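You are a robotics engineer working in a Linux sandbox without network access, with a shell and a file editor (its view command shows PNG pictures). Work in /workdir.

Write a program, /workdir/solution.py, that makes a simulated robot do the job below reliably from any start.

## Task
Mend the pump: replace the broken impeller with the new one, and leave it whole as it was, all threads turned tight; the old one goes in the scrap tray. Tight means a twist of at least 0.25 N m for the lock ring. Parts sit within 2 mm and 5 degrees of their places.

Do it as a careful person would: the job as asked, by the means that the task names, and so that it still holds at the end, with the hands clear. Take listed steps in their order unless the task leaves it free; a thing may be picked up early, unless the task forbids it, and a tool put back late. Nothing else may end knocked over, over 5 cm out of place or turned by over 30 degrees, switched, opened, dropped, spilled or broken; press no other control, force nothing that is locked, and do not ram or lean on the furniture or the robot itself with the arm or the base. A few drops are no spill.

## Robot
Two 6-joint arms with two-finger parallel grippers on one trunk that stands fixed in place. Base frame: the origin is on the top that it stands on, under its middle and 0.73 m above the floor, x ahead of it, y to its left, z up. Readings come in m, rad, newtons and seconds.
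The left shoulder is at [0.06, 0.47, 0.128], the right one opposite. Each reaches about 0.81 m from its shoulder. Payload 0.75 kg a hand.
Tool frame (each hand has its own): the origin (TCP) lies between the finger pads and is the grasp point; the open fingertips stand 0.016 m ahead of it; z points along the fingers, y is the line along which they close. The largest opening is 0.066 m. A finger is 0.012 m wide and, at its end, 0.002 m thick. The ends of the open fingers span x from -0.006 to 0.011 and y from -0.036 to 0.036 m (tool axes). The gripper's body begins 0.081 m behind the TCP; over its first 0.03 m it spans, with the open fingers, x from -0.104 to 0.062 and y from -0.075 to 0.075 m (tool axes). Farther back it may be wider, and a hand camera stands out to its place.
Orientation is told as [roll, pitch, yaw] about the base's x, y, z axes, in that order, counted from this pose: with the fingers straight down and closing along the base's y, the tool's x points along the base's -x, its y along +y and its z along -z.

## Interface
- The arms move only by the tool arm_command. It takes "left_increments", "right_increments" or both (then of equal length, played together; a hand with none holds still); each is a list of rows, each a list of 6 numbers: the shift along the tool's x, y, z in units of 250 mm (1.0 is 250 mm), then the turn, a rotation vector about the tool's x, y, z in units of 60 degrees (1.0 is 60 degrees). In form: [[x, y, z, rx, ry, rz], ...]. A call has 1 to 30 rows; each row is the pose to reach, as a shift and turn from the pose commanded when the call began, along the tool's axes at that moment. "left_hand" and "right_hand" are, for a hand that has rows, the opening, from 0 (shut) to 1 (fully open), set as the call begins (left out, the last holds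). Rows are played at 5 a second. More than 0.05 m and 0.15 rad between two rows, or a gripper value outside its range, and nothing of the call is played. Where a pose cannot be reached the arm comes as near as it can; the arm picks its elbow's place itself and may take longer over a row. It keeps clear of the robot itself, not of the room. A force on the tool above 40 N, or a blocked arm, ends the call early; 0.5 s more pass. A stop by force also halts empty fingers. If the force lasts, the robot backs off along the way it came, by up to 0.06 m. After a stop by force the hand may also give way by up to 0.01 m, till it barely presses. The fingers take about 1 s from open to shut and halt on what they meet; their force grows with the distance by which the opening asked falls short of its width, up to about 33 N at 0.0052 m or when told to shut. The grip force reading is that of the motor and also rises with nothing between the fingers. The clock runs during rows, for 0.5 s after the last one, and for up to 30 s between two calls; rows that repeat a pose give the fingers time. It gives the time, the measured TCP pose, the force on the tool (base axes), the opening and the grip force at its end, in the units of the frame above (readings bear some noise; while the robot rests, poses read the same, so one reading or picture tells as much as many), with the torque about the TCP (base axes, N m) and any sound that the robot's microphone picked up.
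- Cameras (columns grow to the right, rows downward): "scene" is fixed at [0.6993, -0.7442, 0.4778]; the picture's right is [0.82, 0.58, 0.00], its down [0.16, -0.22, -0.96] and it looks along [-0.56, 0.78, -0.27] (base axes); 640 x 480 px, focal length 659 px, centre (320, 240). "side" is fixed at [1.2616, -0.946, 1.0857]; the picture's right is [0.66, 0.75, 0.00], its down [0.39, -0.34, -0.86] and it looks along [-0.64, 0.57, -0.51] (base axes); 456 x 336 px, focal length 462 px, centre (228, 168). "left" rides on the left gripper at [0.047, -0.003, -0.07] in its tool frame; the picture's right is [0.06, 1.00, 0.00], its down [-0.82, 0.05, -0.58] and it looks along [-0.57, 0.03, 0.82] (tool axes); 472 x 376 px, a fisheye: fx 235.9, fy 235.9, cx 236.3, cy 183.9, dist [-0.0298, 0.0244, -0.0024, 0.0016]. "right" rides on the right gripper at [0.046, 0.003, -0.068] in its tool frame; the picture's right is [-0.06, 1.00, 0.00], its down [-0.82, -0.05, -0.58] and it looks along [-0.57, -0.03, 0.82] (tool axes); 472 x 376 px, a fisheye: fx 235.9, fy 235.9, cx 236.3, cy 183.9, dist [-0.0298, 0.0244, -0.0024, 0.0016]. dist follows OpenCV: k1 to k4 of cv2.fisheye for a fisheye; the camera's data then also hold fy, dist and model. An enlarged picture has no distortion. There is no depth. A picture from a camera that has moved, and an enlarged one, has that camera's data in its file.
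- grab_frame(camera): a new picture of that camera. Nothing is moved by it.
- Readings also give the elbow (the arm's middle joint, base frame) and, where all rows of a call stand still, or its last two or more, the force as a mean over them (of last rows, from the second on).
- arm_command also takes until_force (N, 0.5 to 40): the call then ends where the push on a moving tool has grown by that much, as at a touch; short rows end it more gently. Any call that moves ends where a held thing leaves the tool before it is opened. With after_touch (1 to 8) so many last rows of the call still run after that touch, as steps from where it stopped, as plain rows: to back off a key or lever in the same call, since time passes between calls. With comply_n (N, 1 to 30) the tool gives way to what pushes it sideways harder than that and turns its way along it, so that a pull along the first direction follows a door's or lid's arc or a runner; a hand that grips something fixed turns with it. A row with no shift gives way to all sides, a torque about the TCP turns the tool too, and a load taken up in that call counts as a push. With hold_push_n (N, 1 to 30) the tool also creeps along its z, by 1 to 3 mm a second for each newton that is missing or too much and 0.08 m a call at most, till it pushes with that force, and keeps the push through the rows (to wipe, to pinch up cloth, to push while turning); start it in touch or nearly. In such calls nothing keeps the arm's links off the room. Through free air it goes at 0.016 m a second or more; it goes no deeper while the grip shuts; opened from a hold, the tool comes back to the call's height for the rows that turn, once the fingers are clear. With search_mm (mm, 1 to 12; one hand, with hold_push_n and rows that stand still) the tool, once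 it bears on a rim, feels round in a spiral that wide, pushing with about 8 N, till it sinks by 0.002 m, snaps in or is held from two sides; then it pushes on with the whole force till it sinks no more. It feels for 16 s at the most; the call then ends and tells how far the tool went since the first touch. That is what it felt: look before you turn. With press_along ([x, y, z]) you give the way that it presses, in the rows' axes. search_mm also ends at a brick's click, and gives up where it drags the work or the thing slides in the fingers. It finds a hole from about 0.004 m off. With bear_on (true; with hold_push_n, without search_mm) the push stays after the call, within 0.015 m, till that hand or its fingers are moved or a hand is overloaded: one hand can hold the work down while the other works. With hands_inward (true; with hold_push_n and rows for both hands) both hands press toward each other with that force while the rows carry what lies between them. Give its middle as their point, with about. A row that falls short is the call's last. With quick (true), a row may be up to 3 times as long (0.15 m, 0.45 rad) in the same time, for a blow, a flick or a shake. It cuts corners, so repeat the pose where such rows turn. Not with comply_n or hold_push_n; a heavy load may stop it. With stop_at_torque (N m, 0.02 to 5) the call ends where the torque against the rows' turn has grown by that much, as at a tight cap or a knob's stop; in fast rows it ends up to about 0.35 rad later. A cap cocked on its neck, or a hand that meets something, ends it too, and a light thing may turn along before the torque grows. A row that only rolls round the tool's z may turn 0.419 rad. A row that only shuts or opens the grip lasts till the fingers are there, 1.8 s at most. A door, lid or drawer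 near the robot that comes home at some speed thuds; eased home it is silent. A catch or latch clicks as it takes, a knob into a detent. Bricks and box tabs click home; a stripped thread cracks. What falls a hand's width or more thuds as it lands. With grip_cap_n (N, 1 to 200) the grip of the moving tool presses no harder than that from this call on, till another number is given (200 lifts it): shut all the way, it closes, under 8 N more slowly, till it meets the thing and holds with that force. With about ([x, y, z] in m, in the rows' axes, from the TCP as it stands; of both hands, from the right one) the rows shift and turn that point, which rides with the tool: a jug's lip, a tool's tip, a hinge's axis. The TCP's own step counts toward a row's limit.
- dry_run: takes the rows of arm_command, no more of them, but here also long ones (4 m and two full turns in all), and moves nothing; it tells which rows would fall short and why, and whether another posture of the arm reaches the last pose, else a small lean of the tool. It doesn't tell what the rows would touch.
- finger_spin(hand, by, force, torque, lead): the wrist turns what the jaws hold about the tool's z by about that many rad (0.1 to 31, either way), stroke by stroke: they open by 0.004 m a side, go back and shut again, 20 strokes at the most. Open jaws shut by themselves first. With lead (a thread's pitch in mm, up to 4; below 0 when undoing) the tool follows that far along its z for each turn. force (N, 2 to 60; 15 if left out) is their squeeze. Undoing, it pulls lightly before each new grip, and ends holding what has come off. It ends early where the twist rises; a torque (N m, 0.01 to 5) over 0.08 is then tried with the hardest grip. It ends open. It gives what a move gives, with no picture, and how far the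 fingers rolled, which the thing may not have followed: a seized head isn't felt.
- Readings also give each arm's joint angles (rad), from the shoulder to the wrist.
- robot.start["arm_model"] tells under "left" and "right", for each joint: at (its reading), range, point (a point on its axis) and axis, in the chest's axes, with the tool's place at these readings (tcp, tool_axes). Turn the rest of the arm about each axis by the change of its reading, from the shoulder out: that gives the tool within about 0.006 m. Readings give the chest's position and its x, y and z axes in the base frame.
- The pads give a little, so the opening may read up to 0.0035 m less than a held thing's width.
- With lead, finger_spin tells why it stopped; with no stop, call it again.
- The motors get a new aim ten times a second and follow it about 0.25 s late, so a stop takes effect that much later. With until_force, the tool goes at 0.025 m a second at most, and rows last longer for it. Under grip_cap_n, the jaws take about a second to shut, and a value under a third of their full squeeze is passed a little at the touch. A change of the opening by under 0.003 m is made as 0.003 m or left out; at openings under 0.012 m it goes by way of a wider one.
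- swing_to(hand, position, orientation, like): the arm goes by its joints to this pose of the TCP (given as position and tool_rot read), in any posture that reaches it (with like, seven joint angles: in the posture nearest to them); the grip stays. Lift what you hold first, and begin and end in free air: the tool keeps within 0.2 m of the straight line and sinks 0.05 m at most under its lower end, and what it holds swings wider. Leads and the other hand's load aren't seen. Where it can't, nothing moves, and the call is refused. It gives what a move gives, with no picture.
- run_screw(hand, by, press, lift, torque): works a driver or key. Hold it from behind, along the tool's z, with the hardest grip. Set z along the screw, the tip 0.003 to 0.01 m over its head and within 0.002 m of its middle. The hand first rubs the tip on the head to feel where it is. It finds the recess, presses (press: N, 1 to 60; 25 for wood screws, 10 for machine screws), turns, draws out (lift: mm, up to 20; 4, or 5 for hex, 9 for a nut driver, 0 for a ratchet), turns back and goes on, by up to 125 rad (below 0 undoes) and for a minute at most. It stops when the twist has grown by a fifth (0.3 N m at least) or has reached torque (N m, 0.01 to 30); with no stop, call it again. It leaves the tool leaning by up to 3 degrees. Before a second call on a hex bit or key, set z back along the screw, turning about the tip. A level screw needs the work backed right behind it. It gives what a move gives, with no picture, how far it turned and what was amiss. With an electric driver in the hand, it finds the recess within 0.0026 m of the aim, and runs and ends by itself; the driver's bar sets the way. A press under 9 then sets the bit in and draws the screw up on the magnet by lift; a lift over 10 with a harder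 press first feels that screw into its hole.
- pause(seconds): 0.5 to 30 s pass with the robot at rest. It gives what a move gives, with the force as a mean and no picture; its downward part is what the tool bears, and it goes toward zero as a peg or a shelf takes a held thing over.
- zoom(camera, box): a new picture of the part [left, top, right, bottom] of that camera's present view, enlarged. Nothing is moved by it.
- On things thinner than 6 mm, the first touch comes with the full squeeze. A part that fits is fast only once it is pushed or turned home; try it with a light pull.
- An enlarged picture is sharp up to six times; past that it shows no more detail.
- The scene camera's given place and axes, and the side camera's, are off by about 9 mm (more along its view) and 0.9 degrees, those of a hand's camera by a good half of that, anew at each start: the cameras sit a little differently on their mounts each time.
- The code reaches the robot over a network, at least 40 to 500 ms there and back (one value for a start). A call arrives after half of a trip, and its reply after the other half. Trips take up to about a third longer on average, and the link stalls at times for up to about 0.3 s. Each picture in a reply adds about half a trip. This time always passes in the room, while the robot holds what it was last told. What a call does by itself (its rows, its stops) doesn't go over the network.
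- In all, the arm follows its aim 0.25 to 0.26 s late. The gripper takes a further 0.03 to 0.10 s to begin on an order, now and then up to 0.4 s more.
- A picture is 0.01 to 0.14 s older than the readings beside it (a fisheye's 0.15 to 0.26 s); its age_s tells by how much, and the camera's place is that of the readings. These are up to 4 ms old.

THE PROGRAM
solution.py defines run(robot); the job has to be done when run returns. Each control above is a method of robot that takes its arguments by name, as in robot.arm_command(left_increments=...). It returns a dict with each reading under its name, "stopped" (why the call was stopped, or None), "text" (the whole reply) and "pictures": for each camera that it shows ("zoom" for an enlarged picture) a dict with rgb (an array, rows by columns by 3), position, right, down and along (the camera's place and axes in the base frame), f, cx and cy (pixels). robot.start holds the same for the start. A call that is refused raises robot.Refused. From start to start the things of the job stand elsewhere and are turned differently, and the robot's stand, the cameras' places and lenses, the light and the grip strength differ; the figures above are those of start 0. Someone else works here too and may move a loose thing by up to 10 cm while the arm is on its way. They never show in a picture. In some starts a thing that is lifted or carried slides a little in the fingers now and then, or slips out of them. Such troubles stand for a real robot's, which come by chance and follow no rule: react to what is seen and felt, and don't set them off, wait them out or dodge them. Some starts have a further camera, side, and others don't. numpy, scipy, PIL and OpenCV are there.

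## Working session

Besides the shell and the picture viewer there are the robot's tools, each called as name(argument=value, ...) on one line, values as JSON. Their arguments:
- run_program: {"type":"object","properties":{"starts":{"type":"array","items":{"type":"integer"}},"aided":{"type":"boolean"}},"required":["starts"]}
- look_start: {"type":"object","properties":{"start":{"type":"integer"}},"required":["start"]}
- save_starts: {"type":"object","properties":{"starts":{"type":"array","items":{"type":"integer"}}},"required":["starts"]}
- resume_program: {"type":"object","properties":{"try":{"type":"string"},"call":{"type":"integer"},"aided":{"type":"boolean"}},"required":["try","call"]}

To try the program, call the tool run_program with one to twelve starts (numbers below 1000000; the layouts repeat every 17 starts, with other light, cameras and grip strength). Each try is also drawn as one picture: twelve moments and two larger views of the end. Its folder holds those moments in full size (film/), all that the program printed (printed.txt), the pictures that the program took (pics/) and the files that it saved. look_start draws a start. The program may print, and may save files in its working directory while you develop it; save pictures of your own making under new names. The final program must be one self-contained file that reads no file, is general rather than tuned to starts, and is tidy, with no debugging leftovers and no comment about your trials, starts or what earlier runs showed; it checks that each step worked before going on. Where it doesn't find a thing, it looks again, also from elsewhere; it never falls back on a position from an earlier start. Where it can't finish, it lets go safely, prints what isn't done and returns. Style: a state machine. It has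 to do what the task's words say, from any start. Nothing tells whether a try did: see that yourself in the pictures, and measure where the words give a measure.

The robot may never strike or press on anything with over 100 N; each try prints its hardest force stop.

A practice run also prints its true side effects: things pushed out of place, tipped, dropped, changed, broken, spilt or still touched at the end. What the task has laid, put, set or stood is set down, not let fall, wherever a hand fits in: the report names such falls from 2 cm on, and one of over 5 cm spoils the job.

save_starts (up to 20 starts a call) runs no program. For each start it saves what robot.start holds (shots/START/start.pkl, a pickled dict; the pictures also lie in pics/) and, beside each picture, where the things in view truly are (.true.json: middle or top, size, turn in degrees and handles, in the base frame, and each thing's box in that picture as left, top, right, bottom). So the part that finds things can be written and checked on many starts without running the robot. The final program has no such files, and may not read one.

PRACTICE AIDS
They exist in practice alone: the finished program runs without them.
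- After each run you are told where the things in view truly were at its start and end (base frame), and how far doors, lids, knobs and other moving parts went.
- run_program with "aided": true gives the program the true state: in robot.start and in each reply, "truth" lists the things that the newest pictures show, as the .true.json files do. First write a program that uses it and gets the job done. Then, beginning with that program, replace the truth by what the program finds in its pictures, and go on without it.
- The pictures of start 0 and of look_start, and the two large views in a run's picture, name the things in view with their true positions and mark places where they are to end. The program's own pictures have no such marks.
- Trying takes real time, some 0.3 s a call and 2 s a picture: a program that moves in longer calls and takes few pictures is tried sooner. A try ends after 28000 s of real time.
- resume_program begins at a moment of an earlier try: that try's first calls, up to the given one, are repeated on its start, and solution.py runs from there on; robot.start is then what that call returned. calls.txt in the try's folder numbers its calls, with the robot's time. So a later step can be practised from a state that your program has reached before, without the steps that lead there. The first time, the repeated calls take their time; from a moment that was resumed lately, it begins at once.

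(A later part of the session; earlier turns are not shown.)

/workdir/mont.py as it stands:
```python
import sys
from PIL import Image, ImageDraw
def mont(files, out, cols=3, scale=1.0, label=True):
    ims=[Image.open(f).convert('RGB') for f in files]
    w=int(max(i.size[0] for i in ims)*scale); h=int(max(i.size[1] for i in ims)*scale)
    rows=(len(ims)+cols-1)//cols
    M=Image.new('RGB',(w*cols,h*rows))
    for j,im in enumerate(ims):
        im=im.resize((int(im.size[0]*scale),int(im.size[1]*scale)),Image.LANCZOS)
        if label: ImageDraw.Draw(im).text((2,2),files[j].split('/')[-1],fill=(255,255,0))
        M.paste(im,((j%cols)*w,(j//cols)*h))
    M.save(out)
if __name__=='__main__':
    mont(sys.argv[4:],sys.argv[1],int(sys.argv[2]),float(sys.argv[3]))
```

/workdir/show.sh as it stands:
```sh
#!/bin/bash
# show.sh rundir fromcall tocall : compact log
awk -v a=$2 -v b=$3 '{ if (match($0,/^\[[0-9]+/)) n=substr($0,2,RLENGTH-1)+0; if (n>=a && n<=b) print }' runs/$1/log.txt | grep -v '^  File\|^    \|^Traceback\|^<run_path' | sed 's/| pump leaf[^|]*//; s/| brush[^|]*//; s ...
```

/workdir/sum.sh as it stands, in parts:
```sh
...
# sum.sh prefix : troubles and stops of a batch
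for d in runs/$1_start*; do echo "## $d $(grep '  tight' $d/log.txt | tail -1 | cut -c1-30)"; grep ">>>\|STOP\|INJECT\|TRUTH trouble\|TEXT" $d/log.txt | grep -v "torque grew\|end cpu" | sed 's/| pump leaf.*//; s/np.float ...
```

run_program(starts=[422,423,424,425,426,427,428,429,431,432,434,435], aided=true)

```text
start 422: the program ran to its end; ended at 818 s after 430 calls; force stops 0; side effects: none; picture: runs/061_start422/film.png
truly, at the start (base frame, m): new impeller middle [0.207, -0.135, 0.041], turned 95.0 degrees; pump cover middle [0.185, 0.05, 0.105], turned 90.0 degrees; slip ring middle [0.185, 0.05, 0.09], turned 90.0 degrees; lock ring middle [0.185, 0.05, 0.082], turned 90.0 degrees; inlet strainer middle [0.185, 0.05, 0.133], turned 90.0 degrees; scrap tray top [0.083, 0.256, 0.004], turned 59.0 degrees; scrap tray middle [0.083, 0.256, 0.018], turned 59.0 degrees; pump body middle [0.185, 0.05, 0.038], turned 90.0 degrees; pump parts board middle [0.115, -0.22, 0.019], turned 95.0 degrees
truly, at the end (base frame, m): new impeller middle [0.207, -0.135, 0.041], turned 95.0 degrees; wear plate middle [0.185, 0.05, 0.08], turned 90.0 degrees; sealing ring middle [0.185, 0.05, 0.081], turned 90.0 degrees; pump cover middle [0.095, 0.035, 0.025], turned 73.0 degrees; lock ring middle [0.096, 0.035, 0.03], turned -113.0 degrees; inlet strainer middle [0.069, 0.047, 0.024], turned 73.0 degrees; broken impeller middle [0.185, 0.05, 0.056], turned 90.0 degrees; scrap tray top [0.083, 0.256, 0.004], turned 59.0 degrees; pump parts board middle [0.115, -0.22, 0.019], turned 95.0 degrees; scrap tray middle [0.083, 0.256, 0.018], turned 59.0 degrees; pump body middle [0.185, 0.05, 0.038], turned 90.0 degrees; brush holder middle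 [-0.215, -0.35, 0.009], turned 102.0 degrees
[130 216s] open_top: the lock ring slipped out of the fingers (injected)
[191 342s] open_top: the cover is nowhere to be seen
[239 438s] open_top: the cover is nowhere to be seen
[286 532s] open_top: the cover is nowhere to be seen
[334 627s] open_top: the cover is nowhere to be seen
[381 721s] open_top: the cover is nowhere to be seen
[429 817s] open_top: the cover is nowhere to be seen
[430 817s] Not done: the pump is not open and still has the old impeller.
[430 817s] end cpu 106

start 423: the program ran to its end; ended at 927 s after 455 calls; force stops 0; side effects: none; picture: runs/061_start423/film.png
truly, at the start (base frame, m): new impeller middle [0.042, -0.093, 0.041], turned 92.0 degrees; pump cover middle [0.135, 0.05, 0.105], turned 90.0 degrees; lock ring middle [0.135, 0.05, 0.082], turned 90.0 degrees; inlet strainer middle [0.135, 0.05, 0.133], turned 90.0 degrees; scrap tray top [0.024, 0.259, 0.004], turned 105.0 degrees; scrap tray middle [0.024, 0.259, 0.018], turned 105.0 degrees
truly, at the end (base frame, m): new impeller middle [0.042, -0.093, 0.041], turned 92.0 degrees; wear plate middle [0.135, 0.051, 0.08], turned 90.0 degrees; sealing ring middle [0.135, 0.051, 0.081], turned 90.0 degrees; pump cover middle [0.232, 0.039, 0.025], turned 120.0 degrees; slip ring middle [0.228, 0.036, 0.027], turned 123.0 degrees; lock ring middle [0.234, 0.038, 0.03], turned -56.0 degrees; inlet strainer middle [0.257, 0.051, 0.025], turned 120.0 degrees; broken impeller middle [0.135, 0.05, 0.056], turned 90.0 degrees; scrap tray top [0.024, 0.259, 0.004], turned 105.0 degrees; pump body middle [0.135, 0.05, 0.038], turned 90.0 degrees; pump parts board middle [0.014, -0.213, 0.019], turned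 92.0 degrees; scrap tray middle [0.024, 0.259, 0.018], turned 105.0 degrees
[122 225s] open_top: the lock ring slipped out of the fingers (injected)
[187 362s] open_top: the cover is nowhere to be seen
[242 477s] open_top: the cover is nowhere to be seen
[294 586s] open_top: the cover is nowhere to be seen
[346 697s] open_top: the cover is nowhere to be seen
[398 807s] open_top: the cover is nowhere to be seen
[453 922s] open_top: the cover is nowhere to be seen
[455 927s] Not done: the pump is not open and still has the old impeller.
[455 927s] end cpu 112

start 424: the program ran to its end; ended at 586 s after 324 calls; force stops 0; side effects: none; picture: runs/061_start424/film.png
truly, at the start (base frame, m): new impeller middle [0.0, -0.201, 0.041], turned 146.0 degrees; pump cover middle [0.135, 0.05, 0.105], turned 90.0 degrees; slip ring middle [0.135, 0.05, 0.09], turned 90.0 degrees; lock ring middle [0.135, 0.05, 0.082], turned 90.0 degrees; inlet strainer middle [0.135, 0.05, 0.133], turned 90.0 degrees; scrap tray top [0.135, 0.265, 0.004], turned 108.0 degrees; scrap tray middle [0.135, 0.265, 0.018], turned 108.0 degrees; pump body middle [0.135, 0.05, 0.038], turned 90.0 degrees
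truly, at the end (base frame, m): new impeller middle [0.0, -0.201, 0.041], turned 146.0 degrees; wear plate middle [0.135, 0.05, 0.08], turned 90.0 degrees; sealing ring middle [0.135, 0.05, 0.081], turned 90.0 degrees; pump cover middle [0.223, 0.102, 0.025], turned 128.0 degrees; lock ring middle [0.223, 0.102, 0.03], turned -55.0 degrees; inlet strainer middle [0.245, 0.119, 0.024], turned 128.0 degrees; broken impeller middle [0.135, 0.05, 0.056], turned 90.0 degrees; scrap tray top [0.135, 0.265, 0.004], turned 108.0 degrees; pump body middle [0.135, 0.05, 0.038], turned 90.0 degrees; scrap tray middle [0.135, 0.265, 0.018], turned 108.0 degrees; pump parts board middle [0.012, -0.229, 0.019], turned 92.0 degrees
[118 197s] open_top: the lock ring slipped out of the fingers (injected)
[184 321s] open_top: the cover is nowhere to be seen
[191 339s] open_top: the pump is not where it was
[202 361s] open_top: the pump is not where it was
[258 463s] open_top: the cover is nowhere to be seen
[265 480s] open_top: the pump is not where it was
[322 583s] open_top: the cover is nowhere to be seen
[324 586s] Not done: the pump is not open and still has the old impeller.
[324 586s] end cpu 92

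start 425: the program ran to its end; ended at 811 s after 418 calls; force stops 0; side effects: none; picture: runs/061_start425/film.png
truly, at the start (base frame, m): new impeller middle [0.167, -0.095, 0.041], turned 113.0 degrees; pump cover middle [0.185, 0.05, 0.105], turned 90.0 degrees; slip ring middle [0.185, 0.05, 0.09], turned 90.0 degrees; lock ring middle [0.185, 0.05, 0.082], turned 90.0 degrees; inlet strainer middle [0.185, 0.05, 0.133], turned 90.0 degrees; scrap tray top [0.151, 0.262, 0.004], turned 66.0 degrees; scrap tray middle [0.151, 0.262, 0.018], turned 66.0 degrees; pump body middle [0.185, 0.05, 0.038], turned 90.0 degrees; pump parts board middle [0.13, -0.212, 0.019], turned 95.0 degrees
truly, at the end (base frame, m): new impeller middle [0.167, -0.095, 0.041], turned 113.0 degrees; wear plate middle [0.185, 0.05, 0.08], turned 89.0 degrees; sealing ring middle [0.185, 0.05, 0.081], turned 89.0 degrees; pump cover middle [0.085, 0.101, 0.025], turned 74.0 degrees; lock ring middle [0.084, 0.102, 0.03], turned -104.0 degrees; inlet strainer middle [0.058, 0.108, 0.024], turned 74.0 degrees; broken impeller middle [0.185, 0.05, 0.056], turned 90.0 degrees; scrap tray top [0.151, 0.262, 0.004], turned 66.0 degrees; pump parts board middle [0.13, -0.212, 0.019], turned 95.0 degrees; scrap tray middle [0.151, 0.262, 0.018], turned 66.0 degrees; pump body middle [0.185, 0.05, 0.038], turned 90.0 degrees
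[116 208s] open_top: the lock ring slipped out of the fingers (injected)
[180 340s] open_top: the cover is nowhere to be seen
[227 433s] open_top: the cover is nowhere to be seen
[274 526s] open_top: the cover is nowhere to be seen
[322 622s] open_top: the cover is nowhere to be seen
[369 716s] open_top: the cover is nowhere to be seen
[417 811s] open_top: the cover is nowhere to be seen
[418 811s] Not done: the pump is not open and still has the old impeller.
[418 811s] end cpu 101

start 426: the program ran to its end; ended at 1059 s after 475 calls; force stops 0; side effects: none; picture: runs/061_start426/film.png
truly, at the start (base frame, m): new impeller middle [0.213, -0.203, 0.041], turned -171.0 degrees; pump cover middle [0.185, 0.0, 0.105], turned 90.0 degrees; slip ring middle [0.185, 0.0, 0.09], turned 90.0 degrees; lock ring middle [0.185, 0.0, 0.082], turned 90.0 degrees; inlet strainer middle [0.185, 0.0, 0.133], turned 90.0 degrees; scrap tray top [0.175, 0.294, 0.004], turned 90.0 degrees; pump body middle [0.185, 0.0, 0.038], turned 90.0 degrees; scrap tray middle [0.175, 0.294, 0.018], turned 90.0 degrees
truly, at the end (base frame, m): new impeller middle [0.213, -0.203, 0.041], turned -171.0 degrees; wear plate middle [0.185, 0.0, 0.08], turned 90.0 degrees; sealing ring middle [0.185, -0.001, 0.081], turned 90.0 degrees; pump cover middle [0.272, 0.01, 0.027], turned 112.0 degrees; slip ring middle [0.264, 0.007, 0.028], turned 126.0 degrees; lock ring middle [0.264, 0.005, 0.03], turned -66.0 degrees; inlet strainer middle [0.296, 0.023, 0.023], turned 112.0 degrees; broken impeller middle [0.185, 0.0, 0.056], turned 90.0 degrees; scrap tray top [0.175, 0.294, 0.004], turned 90.0 degrees; pump body middle [0.185, 0.0, 0.038], turned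 90.0 degrees; scrap tray middle [0.175, 0.294, 0.018], turned 90.0 degrees; pump parts board middle [0.078, -0.234, 0.019], turned 92.0 degrees
[120 240s] open_top: the lock ring slipped out of the fingers (injected)
[189 398s] open_top: the cover is nowhere to be seen
[246 530s] open_top: the cover is nowhere to be seen
[303 661s] open_top: the cover is nowhere to be seen
[360 792s] open_top: the cover is nowhere to be seen
[416 921s] open_top: the cover is nowhere to be seen
[473 1053s] open_top: the cover is nowhere to be seen
[475 1058s] Not done: the pump is not open and still has the old impeller.
[475 1058s] end cpu 109

start 427: the program ran to its end; ended at 930 s after 424 calls; force stops 0; side effects: none; picture: runs/061_start427/film.png
truly, at the start (base frame, m): new impeller middle [0.066, -0.156, 0.041], turned 103.0 degrees; pump cover middle [0.185, 0.05, 0.105], turned 90.0 degrees; lock ring middle [0.185, 0.05, 0.082], turned 90.0 degrees; inlet strainer middle [0.185, 0.05, 0.133], turned 90.0 degrees; scrap tray top [0.111, 0.255, 0.004], turned 114.0 degrees; scrap tray middle [0.111, 0.255, 0.018], turned 114.0 degrees; pump body middle [0.185, 0.05, 0.038], turned 90.0 degrees
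truly, at the end (base frame, m): new impeller middle [0.066, -0.156, 0.041], turned 103.0 degrees; wear plate middle [0.185, 0.05, 0.08], turned 90.0 degrees; sealing ring middle [0.185, 0.05, 0.081], turned 90.0 degrees; pump cover middle [0.116, 0.065, 0.03], turned 51.0 degrees; slip ring middle [0.113, 0.063, 0.03], turned 50.0 degrees; lock ring middle [0.111, 0.066, 0.032], turned -126.0 degrees; inlet strainer middle [0.093, 0.08, 0.025], turned 51.0 degrees; broken impeller middle [0.185, 0.05, 0.056], turned 90.0 degrees; scrap tray top [0.111, 0.255, 0.004], turned 114.0 degrees; pump parts board middle [0.08, -0.209, 0.019], turned 86.0 degrees; scrap tray middle [0.111, 0.255, 0.018], turned 114.0 degrees; pump body middle [0.185, 0.05, 0.038], turned 90.0 degrees; brush holder middle [-0.215, -0.35, 0.009], turned 102.0 degrees
[122 243s] open_top: the lock ring slipped out of the fingers (injected)
[186 392s] open_top: the cover is nowhere to be seen
[233 499s] open_top: the cover is nowhere to be seen
[280 605s] open_top: the cover is nowhere to be seen
[328 713s] open_top: the cover is nowhere to be seen
[375 820s] open_top: the cover is nowhere to be seen
[423 929s] open_top: the cover is nowhere to be seen
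[424 929s] Not done: the pump is not open and still has the old impeller.
[424 929s] end cpu 99

start 428: the program ran to its end; ended at 943 s after 458 calls; force stops 0; side effects: none; picture: runs/061_start428/film.png
truly, at the start (base frame, m): new impeller middle [0.111, -0.175, 0.041], turned -3.0 degrees; pump cover middle [0.135, 0.0, 0.105], turned 90.0 degrees; slip ring middle [0.135, 0.0, 0.09], turned 90.0 degrees; lock ring middle [0.135, 0.0, 0.082], turned 90.0 degrees; inlet strainer middle [0.135, 0.0, 0.133], turned 90.0 degrees; scrap tray top [0.032, 0.176, 0.004], turned 86.0 degrees; pump body middle [0.135, 0.0, 0.038], turned 90.0 degrees; pump parts board middle [0.083, -0.232, 0.019], turned 92.0 degrees; scrap tray middle [0.032, 0.176, 0.018], turned 86.0 degrees
truly, at the end (base frame, m): new impeller middle [0.111, -0.175, 0.041], turned -3.0 degrees; wear plate middle [0.135, 0.012, 0.091], turned 90.0 degrees; sealing ring middle [0.135, 0.013, 0.091], turned 88.0 degrees; pump cover middle [0.179, 0.137, 0.021], turned 88.0 degrees; lock ring middle [0.179, 0.135, 0.015], turned -20.0 degrees; inlet strainer middle [0.179, 0.137, 0.049], turned 88.0 degrees; broken impeller middle [0.135, 0.001, 0.056], turned 90.0 degrees; scrap tray top [0.032, 0.176, 0.004], turned 86.0 degrees; pump body middle [0.135, 0.0, 0.038], turned 90.0 degrees; scrap tray middle [0.032, 0.176, 0.018], turned 86.0 degrees; pump parts board middle [0.083, -0.232, 0.019], turned 92.0 degrees; pump leaflet middle [-0.254, -0.011, 0.133], turned 104.0 degrees
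[122 221s] open_top: the lock ring slipped out of the fingers (injected)
[174 314s] remove_plate: the wear plate slipped out of the fingers (injected)
[181 326s] remove_plate: the pump is not where it was
[237 449s] remove_plate: the pump is not where it was
[292 570s] remove_plate: the pump is not where it was
[347 692s] remove_plate: the pump is not where it was
[402 815s] remove_plate: the pump is not where it was
[457 939s] remove_plate: the pump is not where it was
[458 943s] Not done: the pump is partly open and still has the old impeller.
[458 943s] end cpu 229

start 429: the program ran to its end; ended at 770 s after 366 calls; force stops 0; side effects: none; picture: runs/061_start429/film.png
truly, at the start (base frame, m): new impeller middle [0.141, -0.158, 0.041], turned -161.0 degrees; pump cover middle [0.185, 0.05, 0.105], turned 90.0 degrees; lock ring middle [0.185, 0.05, 0.082], turned 90.0 degrees; inlet strainer middle [0.185, 0.05, 0.133], turned 90.0 degrees; scrap tray top [0.184, 0.298, 0.004], turned 108.0 degrees; scrap tray middle [0.184, 0.298, 0.018], turned 108.0 degrees; pump body middle [0.185, 0.05, 0.038], turned 90.0 degrees
truly, at the end (base frame, m): new impeller middle [0.141, -0.158, 0.041], turned -161.0 degrees; wear plate middle [0.137, 0.103, 0.018], turned 7.0 degrees; sealing ring middle [0.138, 0.104, 0.011], turned 8.0 degrees; pump cover middle [0.074, 0.114, 0.021], turned 90.0 degrees; lock ring middle [0.074, 0.113, 0.015], turned -20.0 degrees; inlet strainer middle [0.074, 0.114, 0.049], turned 90.0 degrees; broken impeller middle [0.185, 0.05, 0.056], turned 90.0 degrees; scrap tray top [0.184, 0.298, 0.004], turned 108.0 degrees; pump parts board middle [0.097, -0.222, 0.019], turned 81.0 degrees;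 scrap tray middle [0.184, 0.298, 0.018], turned 108.0 degrees; pump body middle [0.185, 0.05, 0.038], turned 90.0 degrees; brush holder middle [-0.215, -0.35, 0.009], turned 102.0 degrees
[119 224s] open_top: the lock ring slipped out of the fingers (injected)
[171 322s] remove_plate: the wear plate slipped out of the fingers (injected)
[216 424s] remove_plate: the wear plate is nowhere to be seen
[246 492s] remove_plate: the wear plate is nowhere to be seen
[275 559s] remove_plate: the wear plate is nowhere to be seen
[305 628s] remove_plate: the wear plate is nowhere to be seen
[336 702s] remove_plate: the wear plate is nowhere to be seen
[365 769s] remove_plate: the wear plate is nowhere to be seen
[366 769s] Not done: the pump is partly open and still has the old impeller.
[366 769s] end cpu 92

start 431: the program ran to its end; ended at 1282 s after 540 calls; force stops 0; side effects: none; picture: runs/061_start431/film.png
truly, at the start (base frame, m): new impeller middle [0.087, -0.183, 0.041], turned -174.0 degrees; pump cover middle [0.185, 0.05, 0.105], turned 90.0 degrees; lock ring middle [0.185, 0.05, 0.082], turned 90.0 degrees; inlet strainer middle [0.185, 0.05, 0.133], turned 90.0 degrees; scrap tray top [0.074, 0.264, 0.004], turned 96.0 degrees; pump body middle [0.185, 0.05, 0.038], turned 90.0 degrees; scrap tray middle [0.074, 0.264, 0.018], turned 96.0 degrees
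truly, at the end (base frame, m): new impeller middle [0.185, 0.051, 0.056], turned -175.0 degrees; pump cover middle [0.22, 0.184, 0.021], turned 125.0 degrees; slip ring middle [0.219, 0.184, 0.007], turned 1.0 degrees; lock ring middle [0.219, 0.184, 0.015], turned 41.0 degrees; inlet strainer middle [0.22, 0.184, 0.049], turned 125.0 degrees; broken impeller middle [0.072, 0.272, 0.036], turned 91.0 degrees; scrap tray top [0.074, 0.264, 0.004], turned 96.0 degrees; pump parts board middle [0.095, -0.218, 0.019], turned 93.0 degrees; scrap tray middle [0.074, 0.264, 0.018], turned 96.0 degrees; pump body middle [0.185, 0.051, 0.038], turned 90.0 degrees; brush holder middle [-0.215, -0.35, 0.009], turned 102.0 degrees
[117 258s] open_top: the lock ring slipped out of the fingers (injected)
[233 511s] remove_plate: the wear plate slipped out of the fingers (injected)
[364 803s] fit_plate: the wear plate slipped out of the fingers (injected)
[394 882s] fit_plate: the wear plate is nowhere to be seen
[423 962s] fit_plate: the wear plate is nowhere to be seen
[452 1041s] fit_plate: the wear plate is nowhere to be seen
[481 1121s] fit_plate: the wear plate is nowhere to be seen
[510 1200s] fit_plate: the wear plate is nowhere to be seen
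[539 1280s] fit_plate: the wear plate is nowhere to be seen
[540 1280s] Not done: the wear plate, cover and lock ring are not back.
[540 1280s] end cpu 120

start 432: the program ran to its end; ended at 855 s after 437 calls; force stops 0; side effects: none; picture: runs/061_start432/film.png
truly, at the start (base frame, m): new impeller middle [0.167, -0.229, 0.041], turned -178.0 degrees; pump cover middle [0.185, 0.05, 0.105], turned 90.0 degrees; slip ring middle [0.185, 0.05, 0.09], turned 90.0 degrees; lock ring middle [0.185, 0.05, 0.082], turned 90.0 degrees; inlet strainer middle [0.185, 0.05, 0.133], turned 90.0 degrees; scrap tray top [0.071, 0.242, 0.004], turned 76.0 degrees; pump body middle [0.185, 0.05, 0.038], turned 90.0 degrees; scrap tray middle [0.071, 0.242, 0.018], turned 76.0 degrees; pump parts board middle [0.076, -0.223, 0.019], turned 95.0 degrees
truly, at the end (base frame, m): new impeller middle [0.167, -0.229, 0.041], turned -178.0 degrees; wear plate middle [0.185, 0.05, 0.08], turned 90.0 degrees; sealing ring middle [0.185, 0.05, 0.081], turned 90.0 degrees; pump cover middle [0.246, 0.117, 0.033], turned 123.0 degrees; lock ring middle [0.236, 0.113, 0.038], turned -61.0 degrees; inlet strainer middle [0.271, 0.128, 0.026], turned 123.0 degrees; broken impeller middle [0.185, 0.05, 0.056], turned 90.0 degrees; scrap tray top [0.071, 0.242, 0.004], turned 76.0 degrees; pump body middle [0.185, 0.05, 0.038], turned 90.0 degrees; scrap tray middle [0.071, 0.242, 0.018], turned 76.0 degrees; pump parts board middle [0.076, -0.223, 0.019], turned 95.0 degrees
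[120 215s] open_top: the lock ring slipped out of the fingers (injected)
[183 343s] open_top: the cover is nowhere to be seen
[233 444s] open_top: the cover is nowhere to be seen
[283 545s] open_top: the cover is nowhere to be seen
[334 648s] open_top: the cover is nowhere to be seen
[385 750s] open_top: the cover is nowhere to be seen
[435 852s] open_top: the cover is nowhere to be seen
[437 855s] Not done: the pump is not open and still has the old impeller.
[437 855s] end cpu 98

start 434: the program ran to its end; ended at 845 s after 427 calls; force stops 0; side effects: none; picture: runs/061_start434/film.png
truly, at the start (base frame, m): new impeller middle [0.21, -0.165, 0.041], turned -73.0 degrees; pump cover middle [0.185, 0.05, 0.105], turned 90.0 degrees; lock ring middle [0.185, 0.05, 0.082], turned 90.0 degrees; inlet strainer middle [0.185, 0.05, 0.133], turned 90.0 degrees; scrap tray top [0.089, 0.238, 0.004], turned 85.0 degrees; scrap tray middle [0.089, 0.238, 0.018], turned 85.0 degrees; pump body middle [0.185, 0.05, 0.038], turned 90.0 degrees
truly, at the end (base frame, m): new impeller middle [0.21, -0.165, 0.041], turned -73.0 degrees; wear plate middle [0.185, 0.049, 0.08], turned 89.0 degrees; sealing ring middle [0.185, 0.049, 0.081], turned 90.0 degrees; pump cover middle [0.235, 0.084, 0.035], turned 123.0 degrees; slip ring middle [0.231, 0.082, 0.034], turned 141.0 degrees; lock ring middle [0.23, 0.082, 0.038], turned -65.0 degrees; inlet strainer middle [0.26, 0.096, 0.029], turned 123.0 degrees; broken impeller middle [0.185, 0.05, 0.056], turned 90.0 degrees; scrap tray top [0.089, 0.238, 0.004], turned 85.0 degrees; pump body middle [0.185, 0.05, 0.038], turned 90.0 degrees; scrap tray middle [0.089, 0.238, 0.018],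 turned 85.0 degrees; pump parts board middle [0.074, -0.201, 0.019], turned 91.0 degrees
[126 228s] open_top: the lock ring slipped out of the fingers (injected)
[194 368s] open_top: the cover is nowhere to be seen
[201 386s] open_top: the pump is not where it was
[260 503s] open_top: the cover is nowhere to be seen
[315 615s] open_top: the cover is nowhere to be seen
[370 727s] open_top: the cover is nowhere to be seen
[425 840s] open_top: the cover is nowhere to be seen
[427 844s] Not done: the pump is not open and still has the old impeller.
[427 844s] end cpu 103

start 435: the program ran to its end; ended at 1104 s after 549 calls; force stops 0; side effects: none; picture: runs/061_start435/film.png
truly, at the start (base frame, m): new impeller middle [0.162, -0.207, 0.041], turned 111.0 degrees; pump cover middle [0.185, 0.0, 0.105], turned 90.0 degrees; slip ring middle [0.185, 0.0, 0.09], turned 90.0 degrees; lock ring middle [0.185, 0.0, 0.082], turned 90.0 degrees; inlet strainer middle [0.185, 0.0, 0.133], turned 90.0 degrees; scrap tray top [0.148, 0.263, 0.004], turned 79.0 degrees; pump body middle [0.185, 0.0, 0.038], turned 90.0 degrees; scrap tray middle [0.148, 0.263, 0.018], turned 79.0 degrees; pump parts board middle [0.107, -0.233, 0.019], turned 91.0 degrees
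truly, at the end (base frame, m): new impeller middle [0.185, 0.0, 0.056], turned 111.0 degrees; wear plate middle [0.185, 0.0, 0.08], turned 97.0 degrees; sealing ring middle [0.185, 0.0, 0.081], turned 97.0 degrees; pump cover middle [0.186, 0.0, 0.105], turned 91.0 degrees; slip ring middle [0.186, 0.0, 0.09], turned 90.0 degrees; lock ring middle [0.185, 0.0, 0.082], turned 141.0 degrees; inlet strainer middle [0.186, 0.0, 0.133], turned 91.0 degrees; broken impeller middle [0.148, 0.268, 0.036], turned 90.0 degrees; scrap tray top [0.148, 0.263, 0.004], turned 79.0 degrees; scrap tray middle [0.148, 0.263, 0.018], turned 79.0 degrees; pump parts board middle [0.107, -0.233, 0.019], turned 91.0 degrees
[117 230s] open_top: the lock ring slipped out of the fingers (injected)
[165 328s] remove_plate: the wear plate slipped out of the fingers (injected)
[301 597s] fit_plate: the wear plate slipped out of the fingers
[334 661s] fit_plate: the wear plate slipped out of the fingers (injected)
[403 799s] fit_top: the cover slipped out of the fingers (injected)
[549 1103s] The pump is mended.
[549 1103s] end cpu 96
```

```bash
cd /workdir; for d in runs/061_start*; do echo "## $d $(grep slips $d/log.txt | sed 's/np.float64//g; s/\([0-9]\.[0-9]\)[0-9]*/\1/g')"; grep "INJECT slip\|TRUTH trouble" $d/log.txt | sed 's/| pump leaf[^|]*//; s/| brush[^|]*//; s/| new impel[^|]*//; s/| broken[^|]*//; s/np.float64//g; s/  */ /g' | awk '/INJECT/{print; getline; print}' | cut -c1-250; done
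```

```text
## runs/061_start422 [0 0s] slips {'open_top': 72.7, 'remove_plate': 75.8, 'fit_plate': 128.6, 'fit_top': 16.5}
[129 215s] INJECT slip lock ring [172.1 65.7 121. ] t1.7 y74
[131 216s] TRUTH trouble body [185. 50.] 90.0 | wear plat [ 0 0 80] t0 | sealing r [ 0 0 81] t0 | pump cove [-92 -17 25] t92 | lock ring [-90 -18 30] t90 | inlet str [-117 -5 24] t92 
## runs/061_start423 [0 0s] slips {'open_top': 58.0, 'remove_plate': 107.4, 'fit_plate': 40.6, 'fit_top': 45.5}
[121 224s] INJECT slip lock ring [137.1 66.3 126. ] t1.4 y73
[123 225s] TRUTH trouble body [135. 50.] 90.0 | wear plat [ 0 1 80] t0 | sealing r [ 0 1 81] t0 | pump cove [ 7 23 106] t19 | lock ring [ 7 19 91] t30 | inlet str [ 10 32 133] t18 
## runs/061_start424 [0 0s] slips {'open_top': 76.6, 'remove_plate': 20.1, 'fit_plate': 40.3, 'fit_top': 39.8}
[117 196s] INJECT slip lock ring [147. 82.2 129.2] t0.8 y73
[119 197s] TRUTH trouble body [135. 50.] 90.0 | wear plat [ 0 0 80] t0 | sealing r [ 0 0 81] t0 | pump cove [89 49 25] t89 | slip ring [89 50 28] t109 | lock ring [89 49 30] t89 | inlet str [111 66 25] t89 
## runs/061_start425 [0 0s] slips {'open_top': 81.8, 'remove_plate': 100.5, 'fit_plate': 101.1, 'fit_top': 134.3}
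[115 207s] INJECT slip lock ring [150.2 63.6 123.3] t2.5 y72
[117 208s] TRUTH trouble body [185. 50.] 90.0 | wear plat [ 0 0 80] t0 | sealing r [ 0 0 81] t0 | pump cove [-100 51 25] t91 | lock ring [-101 52 30] t90 | inlet str [-127 58 24] t91 
## runs/061_start426 [0 0s] slips {'open_top': 73.5, 'remove_plate': 17.8, 'fit_plate': 87.6, 'fit_top': 17.0}
[119 238s] INJECT slip lock ring [200.1 26.1 123.8] t1.5 y72
[121 240s] TRUTH trouble body [185. 0.] 90.0 | sealing r [ 0 -1 81] t0 | pump cove [ 16 27 106] t17 | slip ring [14 23 92] t17 | lock ring [14 24 90] t35 | inlet str [ 20 34 133] t17 
## runs/061_start427 [0 0s] slips {'open_top': 77.8, 'remove_plate': 75.9, 'fit_plate': 29.7, 'fit_top': 30.3}
[121 242s] INJECT slip lock ring [146.5 64.3 123.6] t1.2 y74
[123 243s] TRUTH trouble body [185. 50.] 90.0 | wear plat [ 0 0 80] t0 | sealing r [ 0 0 81] t0 | pump cove [-69 15 30] t100 | slip ring [-72 13 30] t80 | lock ring [-74 16 32] t107 | inlet str [-92 30 25] t100 
## runs/061_start428 [0 0s] slips {'open_top': 37.6, 'remove_plate': 57.4, 'fit_plate': 42.7, 'fit_top': 134.1}
[121 220s] INJECT slip lock ring [127.6 -5.8 121.7] t0.3 y72
[123 221s] TRUTH trouble body [135. 0.] 90.0 | pump cove [ 0 0 105] t0 | slip ring [ 0 1 91] t0 | lock ring [ 0 0 89] t0 | inlet str [ 0 0 133] t0 
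[173 313s] INJECT slip wear plate [125.2 4. 98.2] t1.3 y-1
[175 314s] TRUTH trouble body [135. 0.] 90.0 | wear plat [ 0 12 91] t19 | sealing r [ 0 13 91] t19 | pump cove [ 44 137 21] t0 | slip ring [ 44 137 7] t0 | lock ring [ 44 135 15] t0 | inlet str [ 44 137 49] t0 
## runs/061_start429 [0 0s] slips {'open_top': 44.3, 'remove_plate': 88.3, 'fit_plate': 92.1, 'fit_top': 110.7}
[118 223s] INJECT slip lock ring [180.2 51.1 128.2] t0.6 y73
[120 224s] TRUTH trouble body [185. 50.] 90.0 | pump cove [ 0 0 105] t0 | slip ring [ 0 0 91] t0 | lock ring [ 0 0 89] t0 | inlet str [ 0 0 133] t0 
[170 321s] INJECT slip wear plate [166. 67.5 100.6] t1.3 y1
[172 322s] TRUTH trouble body [185. 50.] 90.0 | wear plat [-48 53 18] t180 | sealing r [-47 54 11] t180 | pump cove [-111 64 21] t0 | lock ring [-111 63 15] t0 | inlet str [-111 64 49] t0 
## runs/061_start431 [0 0s] slips {'open_top': 27.4, 'remove_plate': 15.5, 'fit_plate': 108.8, 'fit_top': 134.0}
[116 256s] INJECT slip lock ring [185.9 56.1 117. ] t0.7 y73
[118 258s] TRUTH trouble body [185. 50.] 90.0 | pump cove [ 0 0 105] t0 | slip ring [ 0 0 91] t0 | lock ring [ 0 0 82] t0 | inlet str [ 0 0 133] t0 
[232 510s] INJECT slip wear plate [185.7 53.1 71.3] t0.1 y1
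[234 511s] TRUTH trouble body [185. 51.] 90.0 | wear plat [ 0 -1 80] t0 | sealing r [ 0 -1 81] t0 | pump cove [ 35 133 21] t0 | slip ring [ 34 133 7] t0 | lock ring [ 34 133 15] t0 | inlet str [ 35 133 49] t0 
[363 801s] INJECT slip wear plate [67.9 96.2 81.3] t2.7 y1
[365 803s] TRUTH trouble body [185. 51.] 90.0
## runs/061_start432 [0 0s] slips {'open_top': 71.8, 'remove_plate': 40.6, 'fit_plate': 19.7, 'fit_top': 17.2}
[119 214s] INJECT slip lock ring [206.9 84. 124.2] t1.6 y74
[121 215s] TRUTH trouble body [185. 50.] 90.0 | wear plat [ 0 0 80] t0 | sealing r [ 0 0 81] t0 | pump cove [ 17 29 107] t14 | slip ring [16 26 92] t14 | lock ring [16 27 90] t33 | inlet str [ 21 36 134] t14 
## runs/061_start434 [0 0s] slips {'open_top': 68.0, 'remove_plate': 22.2, 'fit_plate': 55.2, 'fit_top': 60.0}
[125 227s] INJECT slip lock ring [192.8 58.9 128.6] t5.1 y72
[127 228s] TRUTH trouble body [185. 50.] 90.0 | wear plat [ 0 -1 80] t0 | sealing r [ 0 -2 81] t0 | pump cove [ 15 15 108] t12 | lock ring [14 14 92] t31 | inlet str [ 19 19 136] t12 
## runs/061_start435 [0 0s] slips {'open_top': 31.9, 'remove_plate': 39.3, 'fit_plate': 121.6, 'fit_top': 76.6}
[116 229s] INJECT slip lock ring [200.9 9. 120.1] t1.0 y75
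[118 230s] TRUTH trouble body [185. 0.] 90.0 | pump cove [ 0 0 105] t0 | lock ring [ 0 0 89] t0 | inlet str [ 0 0 133] t0 
[164 326s] INJECT slip wear plate [199.7 10.9 87.6] t1.1 y2
[166 328s] TRUTH trouble body [185. 0.] 90.0 | wear plat [ 0 1 80] t0 | sealing r [ 0 1 81] t0 | pump cove [-104 110 21] t0 | lock ring [-104 109 15] t0 | inlet str [-104 110 49] t0 
[333 659s] INJECT slip wear plate [271.5 131.3 84. ] t0.6 y-0
[335 661s] TRUTH trouble body [185. 0.] 90.0 | wear plat [ 85 119 10] t0 | sealing r [ 85 119 11] t0 | pump cove [-104 110 21] t0 | slip ring [-104 110 7] t0 | lock ring [-104 109 15] t0 | inlet str [-104 110 49] t0 
[402 798s] INJECT slip cover [ 92.5 116.4 69.6] t0.8 y74
[404 799s] TRUTH trouble body [185. 0.] 90.0 | wear plat [ 0 0 80] t0 | sealing r [ 0 0 81] t0 | pump cove [-105 110 21] t0 | slip ring [-105 110 7] t0 | lock ring [-104 111 15] t0 | inlet str [-105 110 49] t0 
```

```bash
cd /workdir; python3 mont.py /tmp/m.png 4 0.6 $(for s in 422 423 424 425 426 427 432 434; do ls runs/061_start$s/s*_trouble.jpg | sed -n 2p; done) $(ls runs/061_start428/s*_trouble.jpg | sed -n 3p) $(ls runs/061_start429/s*_trouble.jpg | sed -n 3p) $(ls runs/061_start431/s*_trouble.jpg | sed -n 4p)
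```

```text
(no output)
```

View /tmp/m.png

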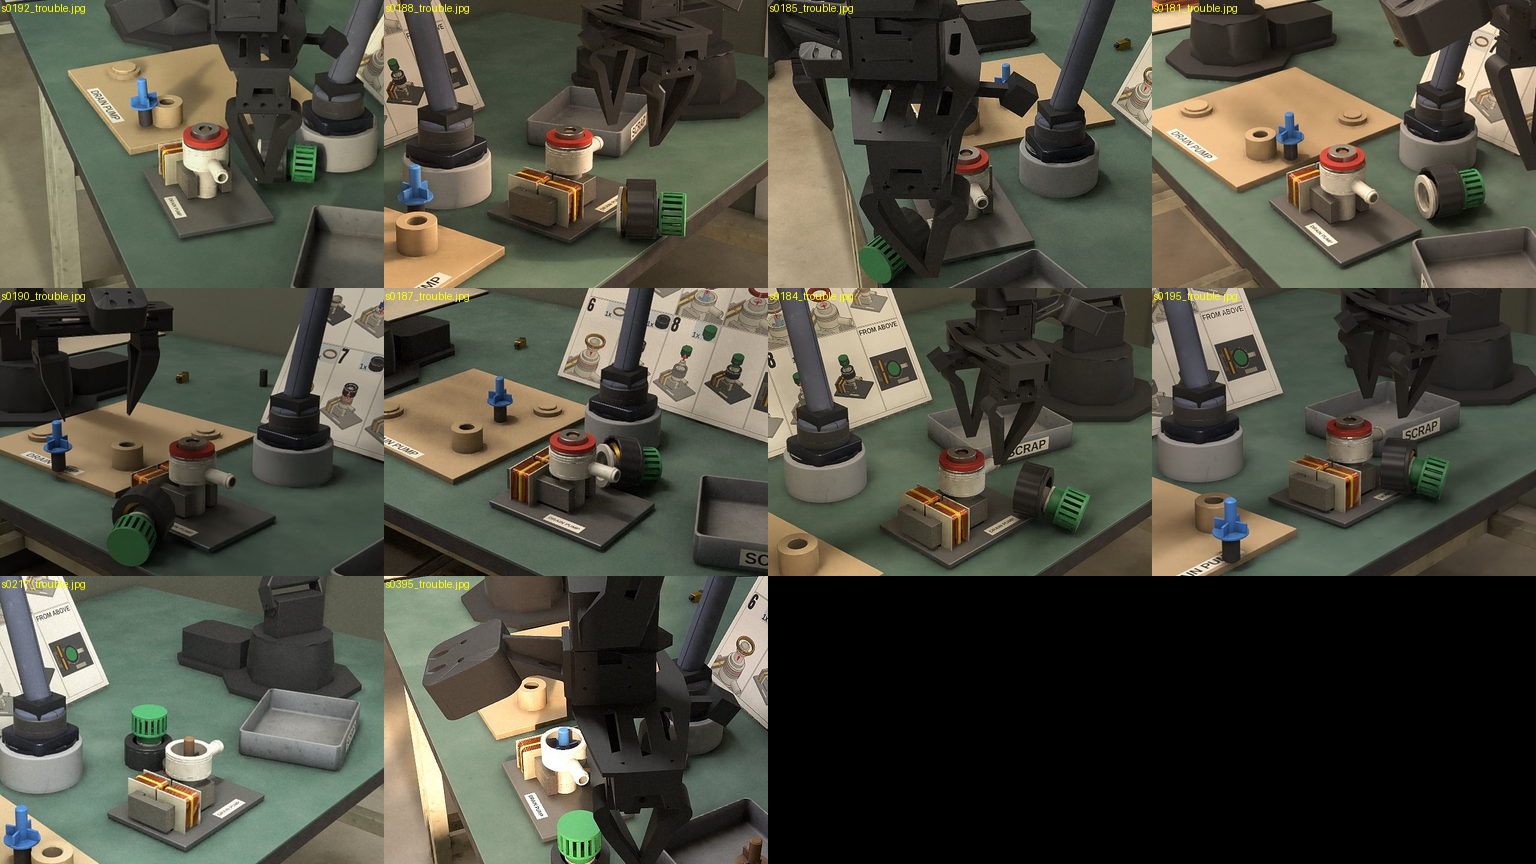

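```bash
cd /workdir; ./show.sh 061_start428 173 240 200 | head -60; ls runs/061_start428/*.jpg | awk -F/ '{print $3}' | grep "m01[789]" | head -40
```

```text
[173 313s] INJECT slip wear plate [125.2 4. 98.2] t1.3 y-1
[174 314s] >>> remove_plate: the wear plate slipped out of the fingers (injected)
[174 314s] Traceback (most recent call last):

[175 314s] TRUTH trouble body [135. 0.] 90.0 | new impel [ -24 -175 41] t0 | wear plat [ 0 12 91] t19 | sealing r [ 0 13 91] t19 | pump cove [ 44 137 21] t0 | slip ring [ 44 137 7] t0 | lock ring [ 44
[177 319s] ===== remove_plate cpu 41
[179 321s] see_pump pump 0.37 d [ 0.1 -0.1 0.9 -0. -0.2 -0. ] [126.4 -5.6 0.9] t0.2 y-1
[179 321s] see_pump fingers 0.41 d [ 0.1 -0.1 0.8 -0.1 -0.2 -0. ] 
[181 326s] see_pump pump 0.32 d [ 0.2 0. 0.8 0. 0. -0.5] [126.2 -5.4 0.8] t0.1 y-1
[181 326s] see_pump fingers 0.35 d [ 0.3 0.1 0.8 -0. 0. -0.5] 
[181 326s] >>> remove_plate: the pump is not where it was
[181 326s] Traceback (most recent call last):

[186 337s] patches (140, 131, 122) [(14, 140, 90), (128, -4, 0), (-32, -24, 112), (294, -318, 0)]
[189 342s] patches (140, 131, 122) [(24, 132, 82), (30, 200, 82), (-12, -20, 0), (126, 0, 0)]
[190 342s] identify pump 0.09 d [ 19.9 -11.3 15. 0.1 0.4 4.5] [62.9 94.2 26.8] t0.4 y-25
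[190 342s] identify pump 0.07 d [21.2 -2.8 8.2 -0. 0.5 1.4] [ 62.7 104.8 19.5] t0.5 y46
[190 342s] identify pump 0.09 d [-5.4 -9.1 7.4 0.2 0.1 2.6] [29.5 98.4 17.2] t0.2 y-42
[190 342s] identify pump 0.11 d [-2.1 -9.3 6.7 0.3 -0. 3.6] [ 31.9 109.9 11.7] t0.3 y79
[194 352s] patches (140, 131, 122) [(-34, -16, 105), (126, -6, 0), (294, -172, 0), (294, -312, 0)]
[195 352s] identify pump 0.51 d [-0.3 -0.3 0.1 0. -0.3 -0.7] [127.2 -6. 0.1] t0.3 y-1
[195 352s] identify pump 0.19 d [ 0.9 -1. -7.8 -0.2 0.1 -3.2] [107.5 -11. -7.4] t0.2 y27
[195 352s] identify pump 0.16 d [ 4. 3.9 1.9 -0.1 -0.1 -1.8] [109.7 -0.6 0.8] t0.1 y13
[195 352s] identify pump 0.14 d [-0.8 -0.6 -1.8 0. 0.1 -0.9] [141.3 -1.7 -2.1] t0.1 y-16
[198 361s] patches (140, 131, 122) [(16, 130, 82), (22, 196, 90), (132, -4, 0), (-20, -26, 172)]
[201 366s] patches (140, 131, 122) [(22, 132, 82), (-12, -18, 0), (126, 0, 0)]
[202 366s] identify pump 0.09 d [ -7.1 18.2 -18. -0.3 -0.1 -4.1] [ 25.3 126.3 -10.8] t0.3 y-94
[202 366s] identify pump 0.09 d [ -0.1 -11.6 4. 0.1 -0.3 -1.9] [31.2 93.6 14. ] t0.3 y-47
[202 366s] identify pump 0.09 d [10.6 0.5 -0.4 -0.3 0.2 0.1] [ 14.3 106.6 8.4] t0.4 y150
[202 366s] identify pump 0.09 d [-1.5 -0.3 -3.5 0.1 0. 4.1] [ 42.9 146.1 -6.7] t0.1 y-146
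[206 376s] patches (140, 131, 122) [(30, 198, 82), (22, 126, 82), (-10, -22, 172), (120, 2, 7)]
[207 376s] identify pump 0.12 d [-1.7 1.8 3.3 -0. -0. -2.9] [ 17.8 175. 11. ] t0.1 y177
[207 376s] identify pump 0.06 d [-18. -0.9 4.3 0.1 -0.3 4.4] [ 40.7 174.2 13. ] t0.3 y-146
[207 376s] identify pump 0.17 d [-4. 7.3 18.5 -0.5 0.1 -4.2] [ 30.1 195.5 21.7] t0.5 y-4
[207 376s] identify pump 0.07 d [ 6.2 -15.7 8.1 0.4 0.1 1.6] [ 52.3 172.1 12.4] t0.4 y-13
[211 386s] patches (140, 131, 122) [(-34, -16, 112), (126, -6, 0), (294, -170, 0), (292, -324, 0)]
[212 386s] identify pump 0.50 d [-0.2 -0.3 0.1 0.1 -0.3 -0.7] [127.3 -5.9 0.1] t0.3 y-1
[212 386s] identify pump 0.18 d [-0.1 -1.9 -7.5 -0.1 0.3 -2.6] [107.6 -10.3 -7.1] t0.3 y27
[212 386s] identify pump 0.50 d [-16.8 -4. 0. 0. -0.3 14.3] [127.4 -6. 0. ] t0.3 y-1
[212 386s] identify pump 0.16 d [ 3.5 2.6 2.1 -0. 0. -2. ] [110.2 -0.3 0.8] t0.0 y13
[215 395s] patches (140, 131, 122) [(130, -6, 0), (-28, -24, 150), (20, 132, 98)]
[218 401s] patches (140, 131, 122) [(-34, -16, 105), (126, -6, 0), (294, -174, 0), (292, -316, 0)]
[219 401s] identify pump 0.50 d [-0.6 -0.1 -0.1 0.1 -0.3 -0.8] [126.9 -5.7 -0.1] t0.3 y-1
[219 401s] identify pump 0.19 d [ 0.8 -1.8 -7.6 -0.3 0.2 -3.3] [107.2 -10.5 -7.5] t0.4 y27
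[219 401s] identify pump 0.16 d [-10.5 -9.8 2.3 0.3 0. 1.2] [133.2 -10.4 1.9] t0.3 y-14
[219 401s] identify pump 0.18 d [-1.7 1.4 2.1 -0.3 -0.2 -2.2] [109.6 -0.7 0.4] t0.4 y13
[223 411s] patches (140, 131, 122) [(22, 132, 82), (-12, -26, 172), (126, 0, 0)]
[224 411s] identify pump 0.09 d [ -6.8 -12.3 7.1 0.2 -0.1 6.5] [29.5 94.4 16.6] t0.2 y-39
[224 411s] identify pump 0.07 d [ 9.7 -12.3 11.9 0.2 0.3 0.3] [63.5 91.8 22. ] t0.3 y-165
[224 411s] identify pump 0.09 d [ 5.1 -15.2 4.3 0.3 0.2 -4.5] [ 9.1 91.9 13.5] t0.3 y145
[224 411s] identify pump 0.11 d [-1. -1.1 -2.4 0. -0.1 -4.2] [ 26.4 106.9 6.8] t0.1 y-4
[228 425s] patches (140, 131, 122) [(74, 206, 172), (-10, 20, 30), (142, -10, 172), (120, 396, 128)]
[231 430s] patches (140, 131, 122) [(-20, 14, 68), (68, 206, 172), (138, -10, 172), (114, 398, 120)]
[232 430s] see_pump pump 0.65 leaning [138.8 -8.1 -1.8] t0.6 y-5
[232 430s] see_pump pump 0.17 leaning [140.5 -19.9 -3.8] t6.6 y12
[232 430s] see_pump pump 0.66 leaning [138.8 -8.1 -1.7] t0.7 y-5
[232 430s] see_pump pump 0.21 leaning [142.9 -11. 3.9] t3.3 y30
[232 430s] ===== remove_plate cpu 77
[235 444s] see_pump pump 0.26 d [-11.3 1.9 1.4 0.4 0.4 3.3] [127.5 -5.1 1.4] t0.6 y-2
[235 444s] see_pump fingers 0.41 d [-13.4 2. 0.6 -0.1 -0.2 4.3] 
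m0170_40_see_load.jpg
m0179_41_see_pump.jpg
m0179_42_see_pump.jpg
m0181_43_see_pump.jpg
m0181_44_see_pump.jpg
m0190_45_identify.jpg
m0190_46_identify.jpg
m0190_47_identify.jpg
m0190_48_identify.jpg
m0195_49_identify.jpg
m0195_50_identify.jpg
m0195_51_identify.jpg
m0195_52_identify.jpg
```

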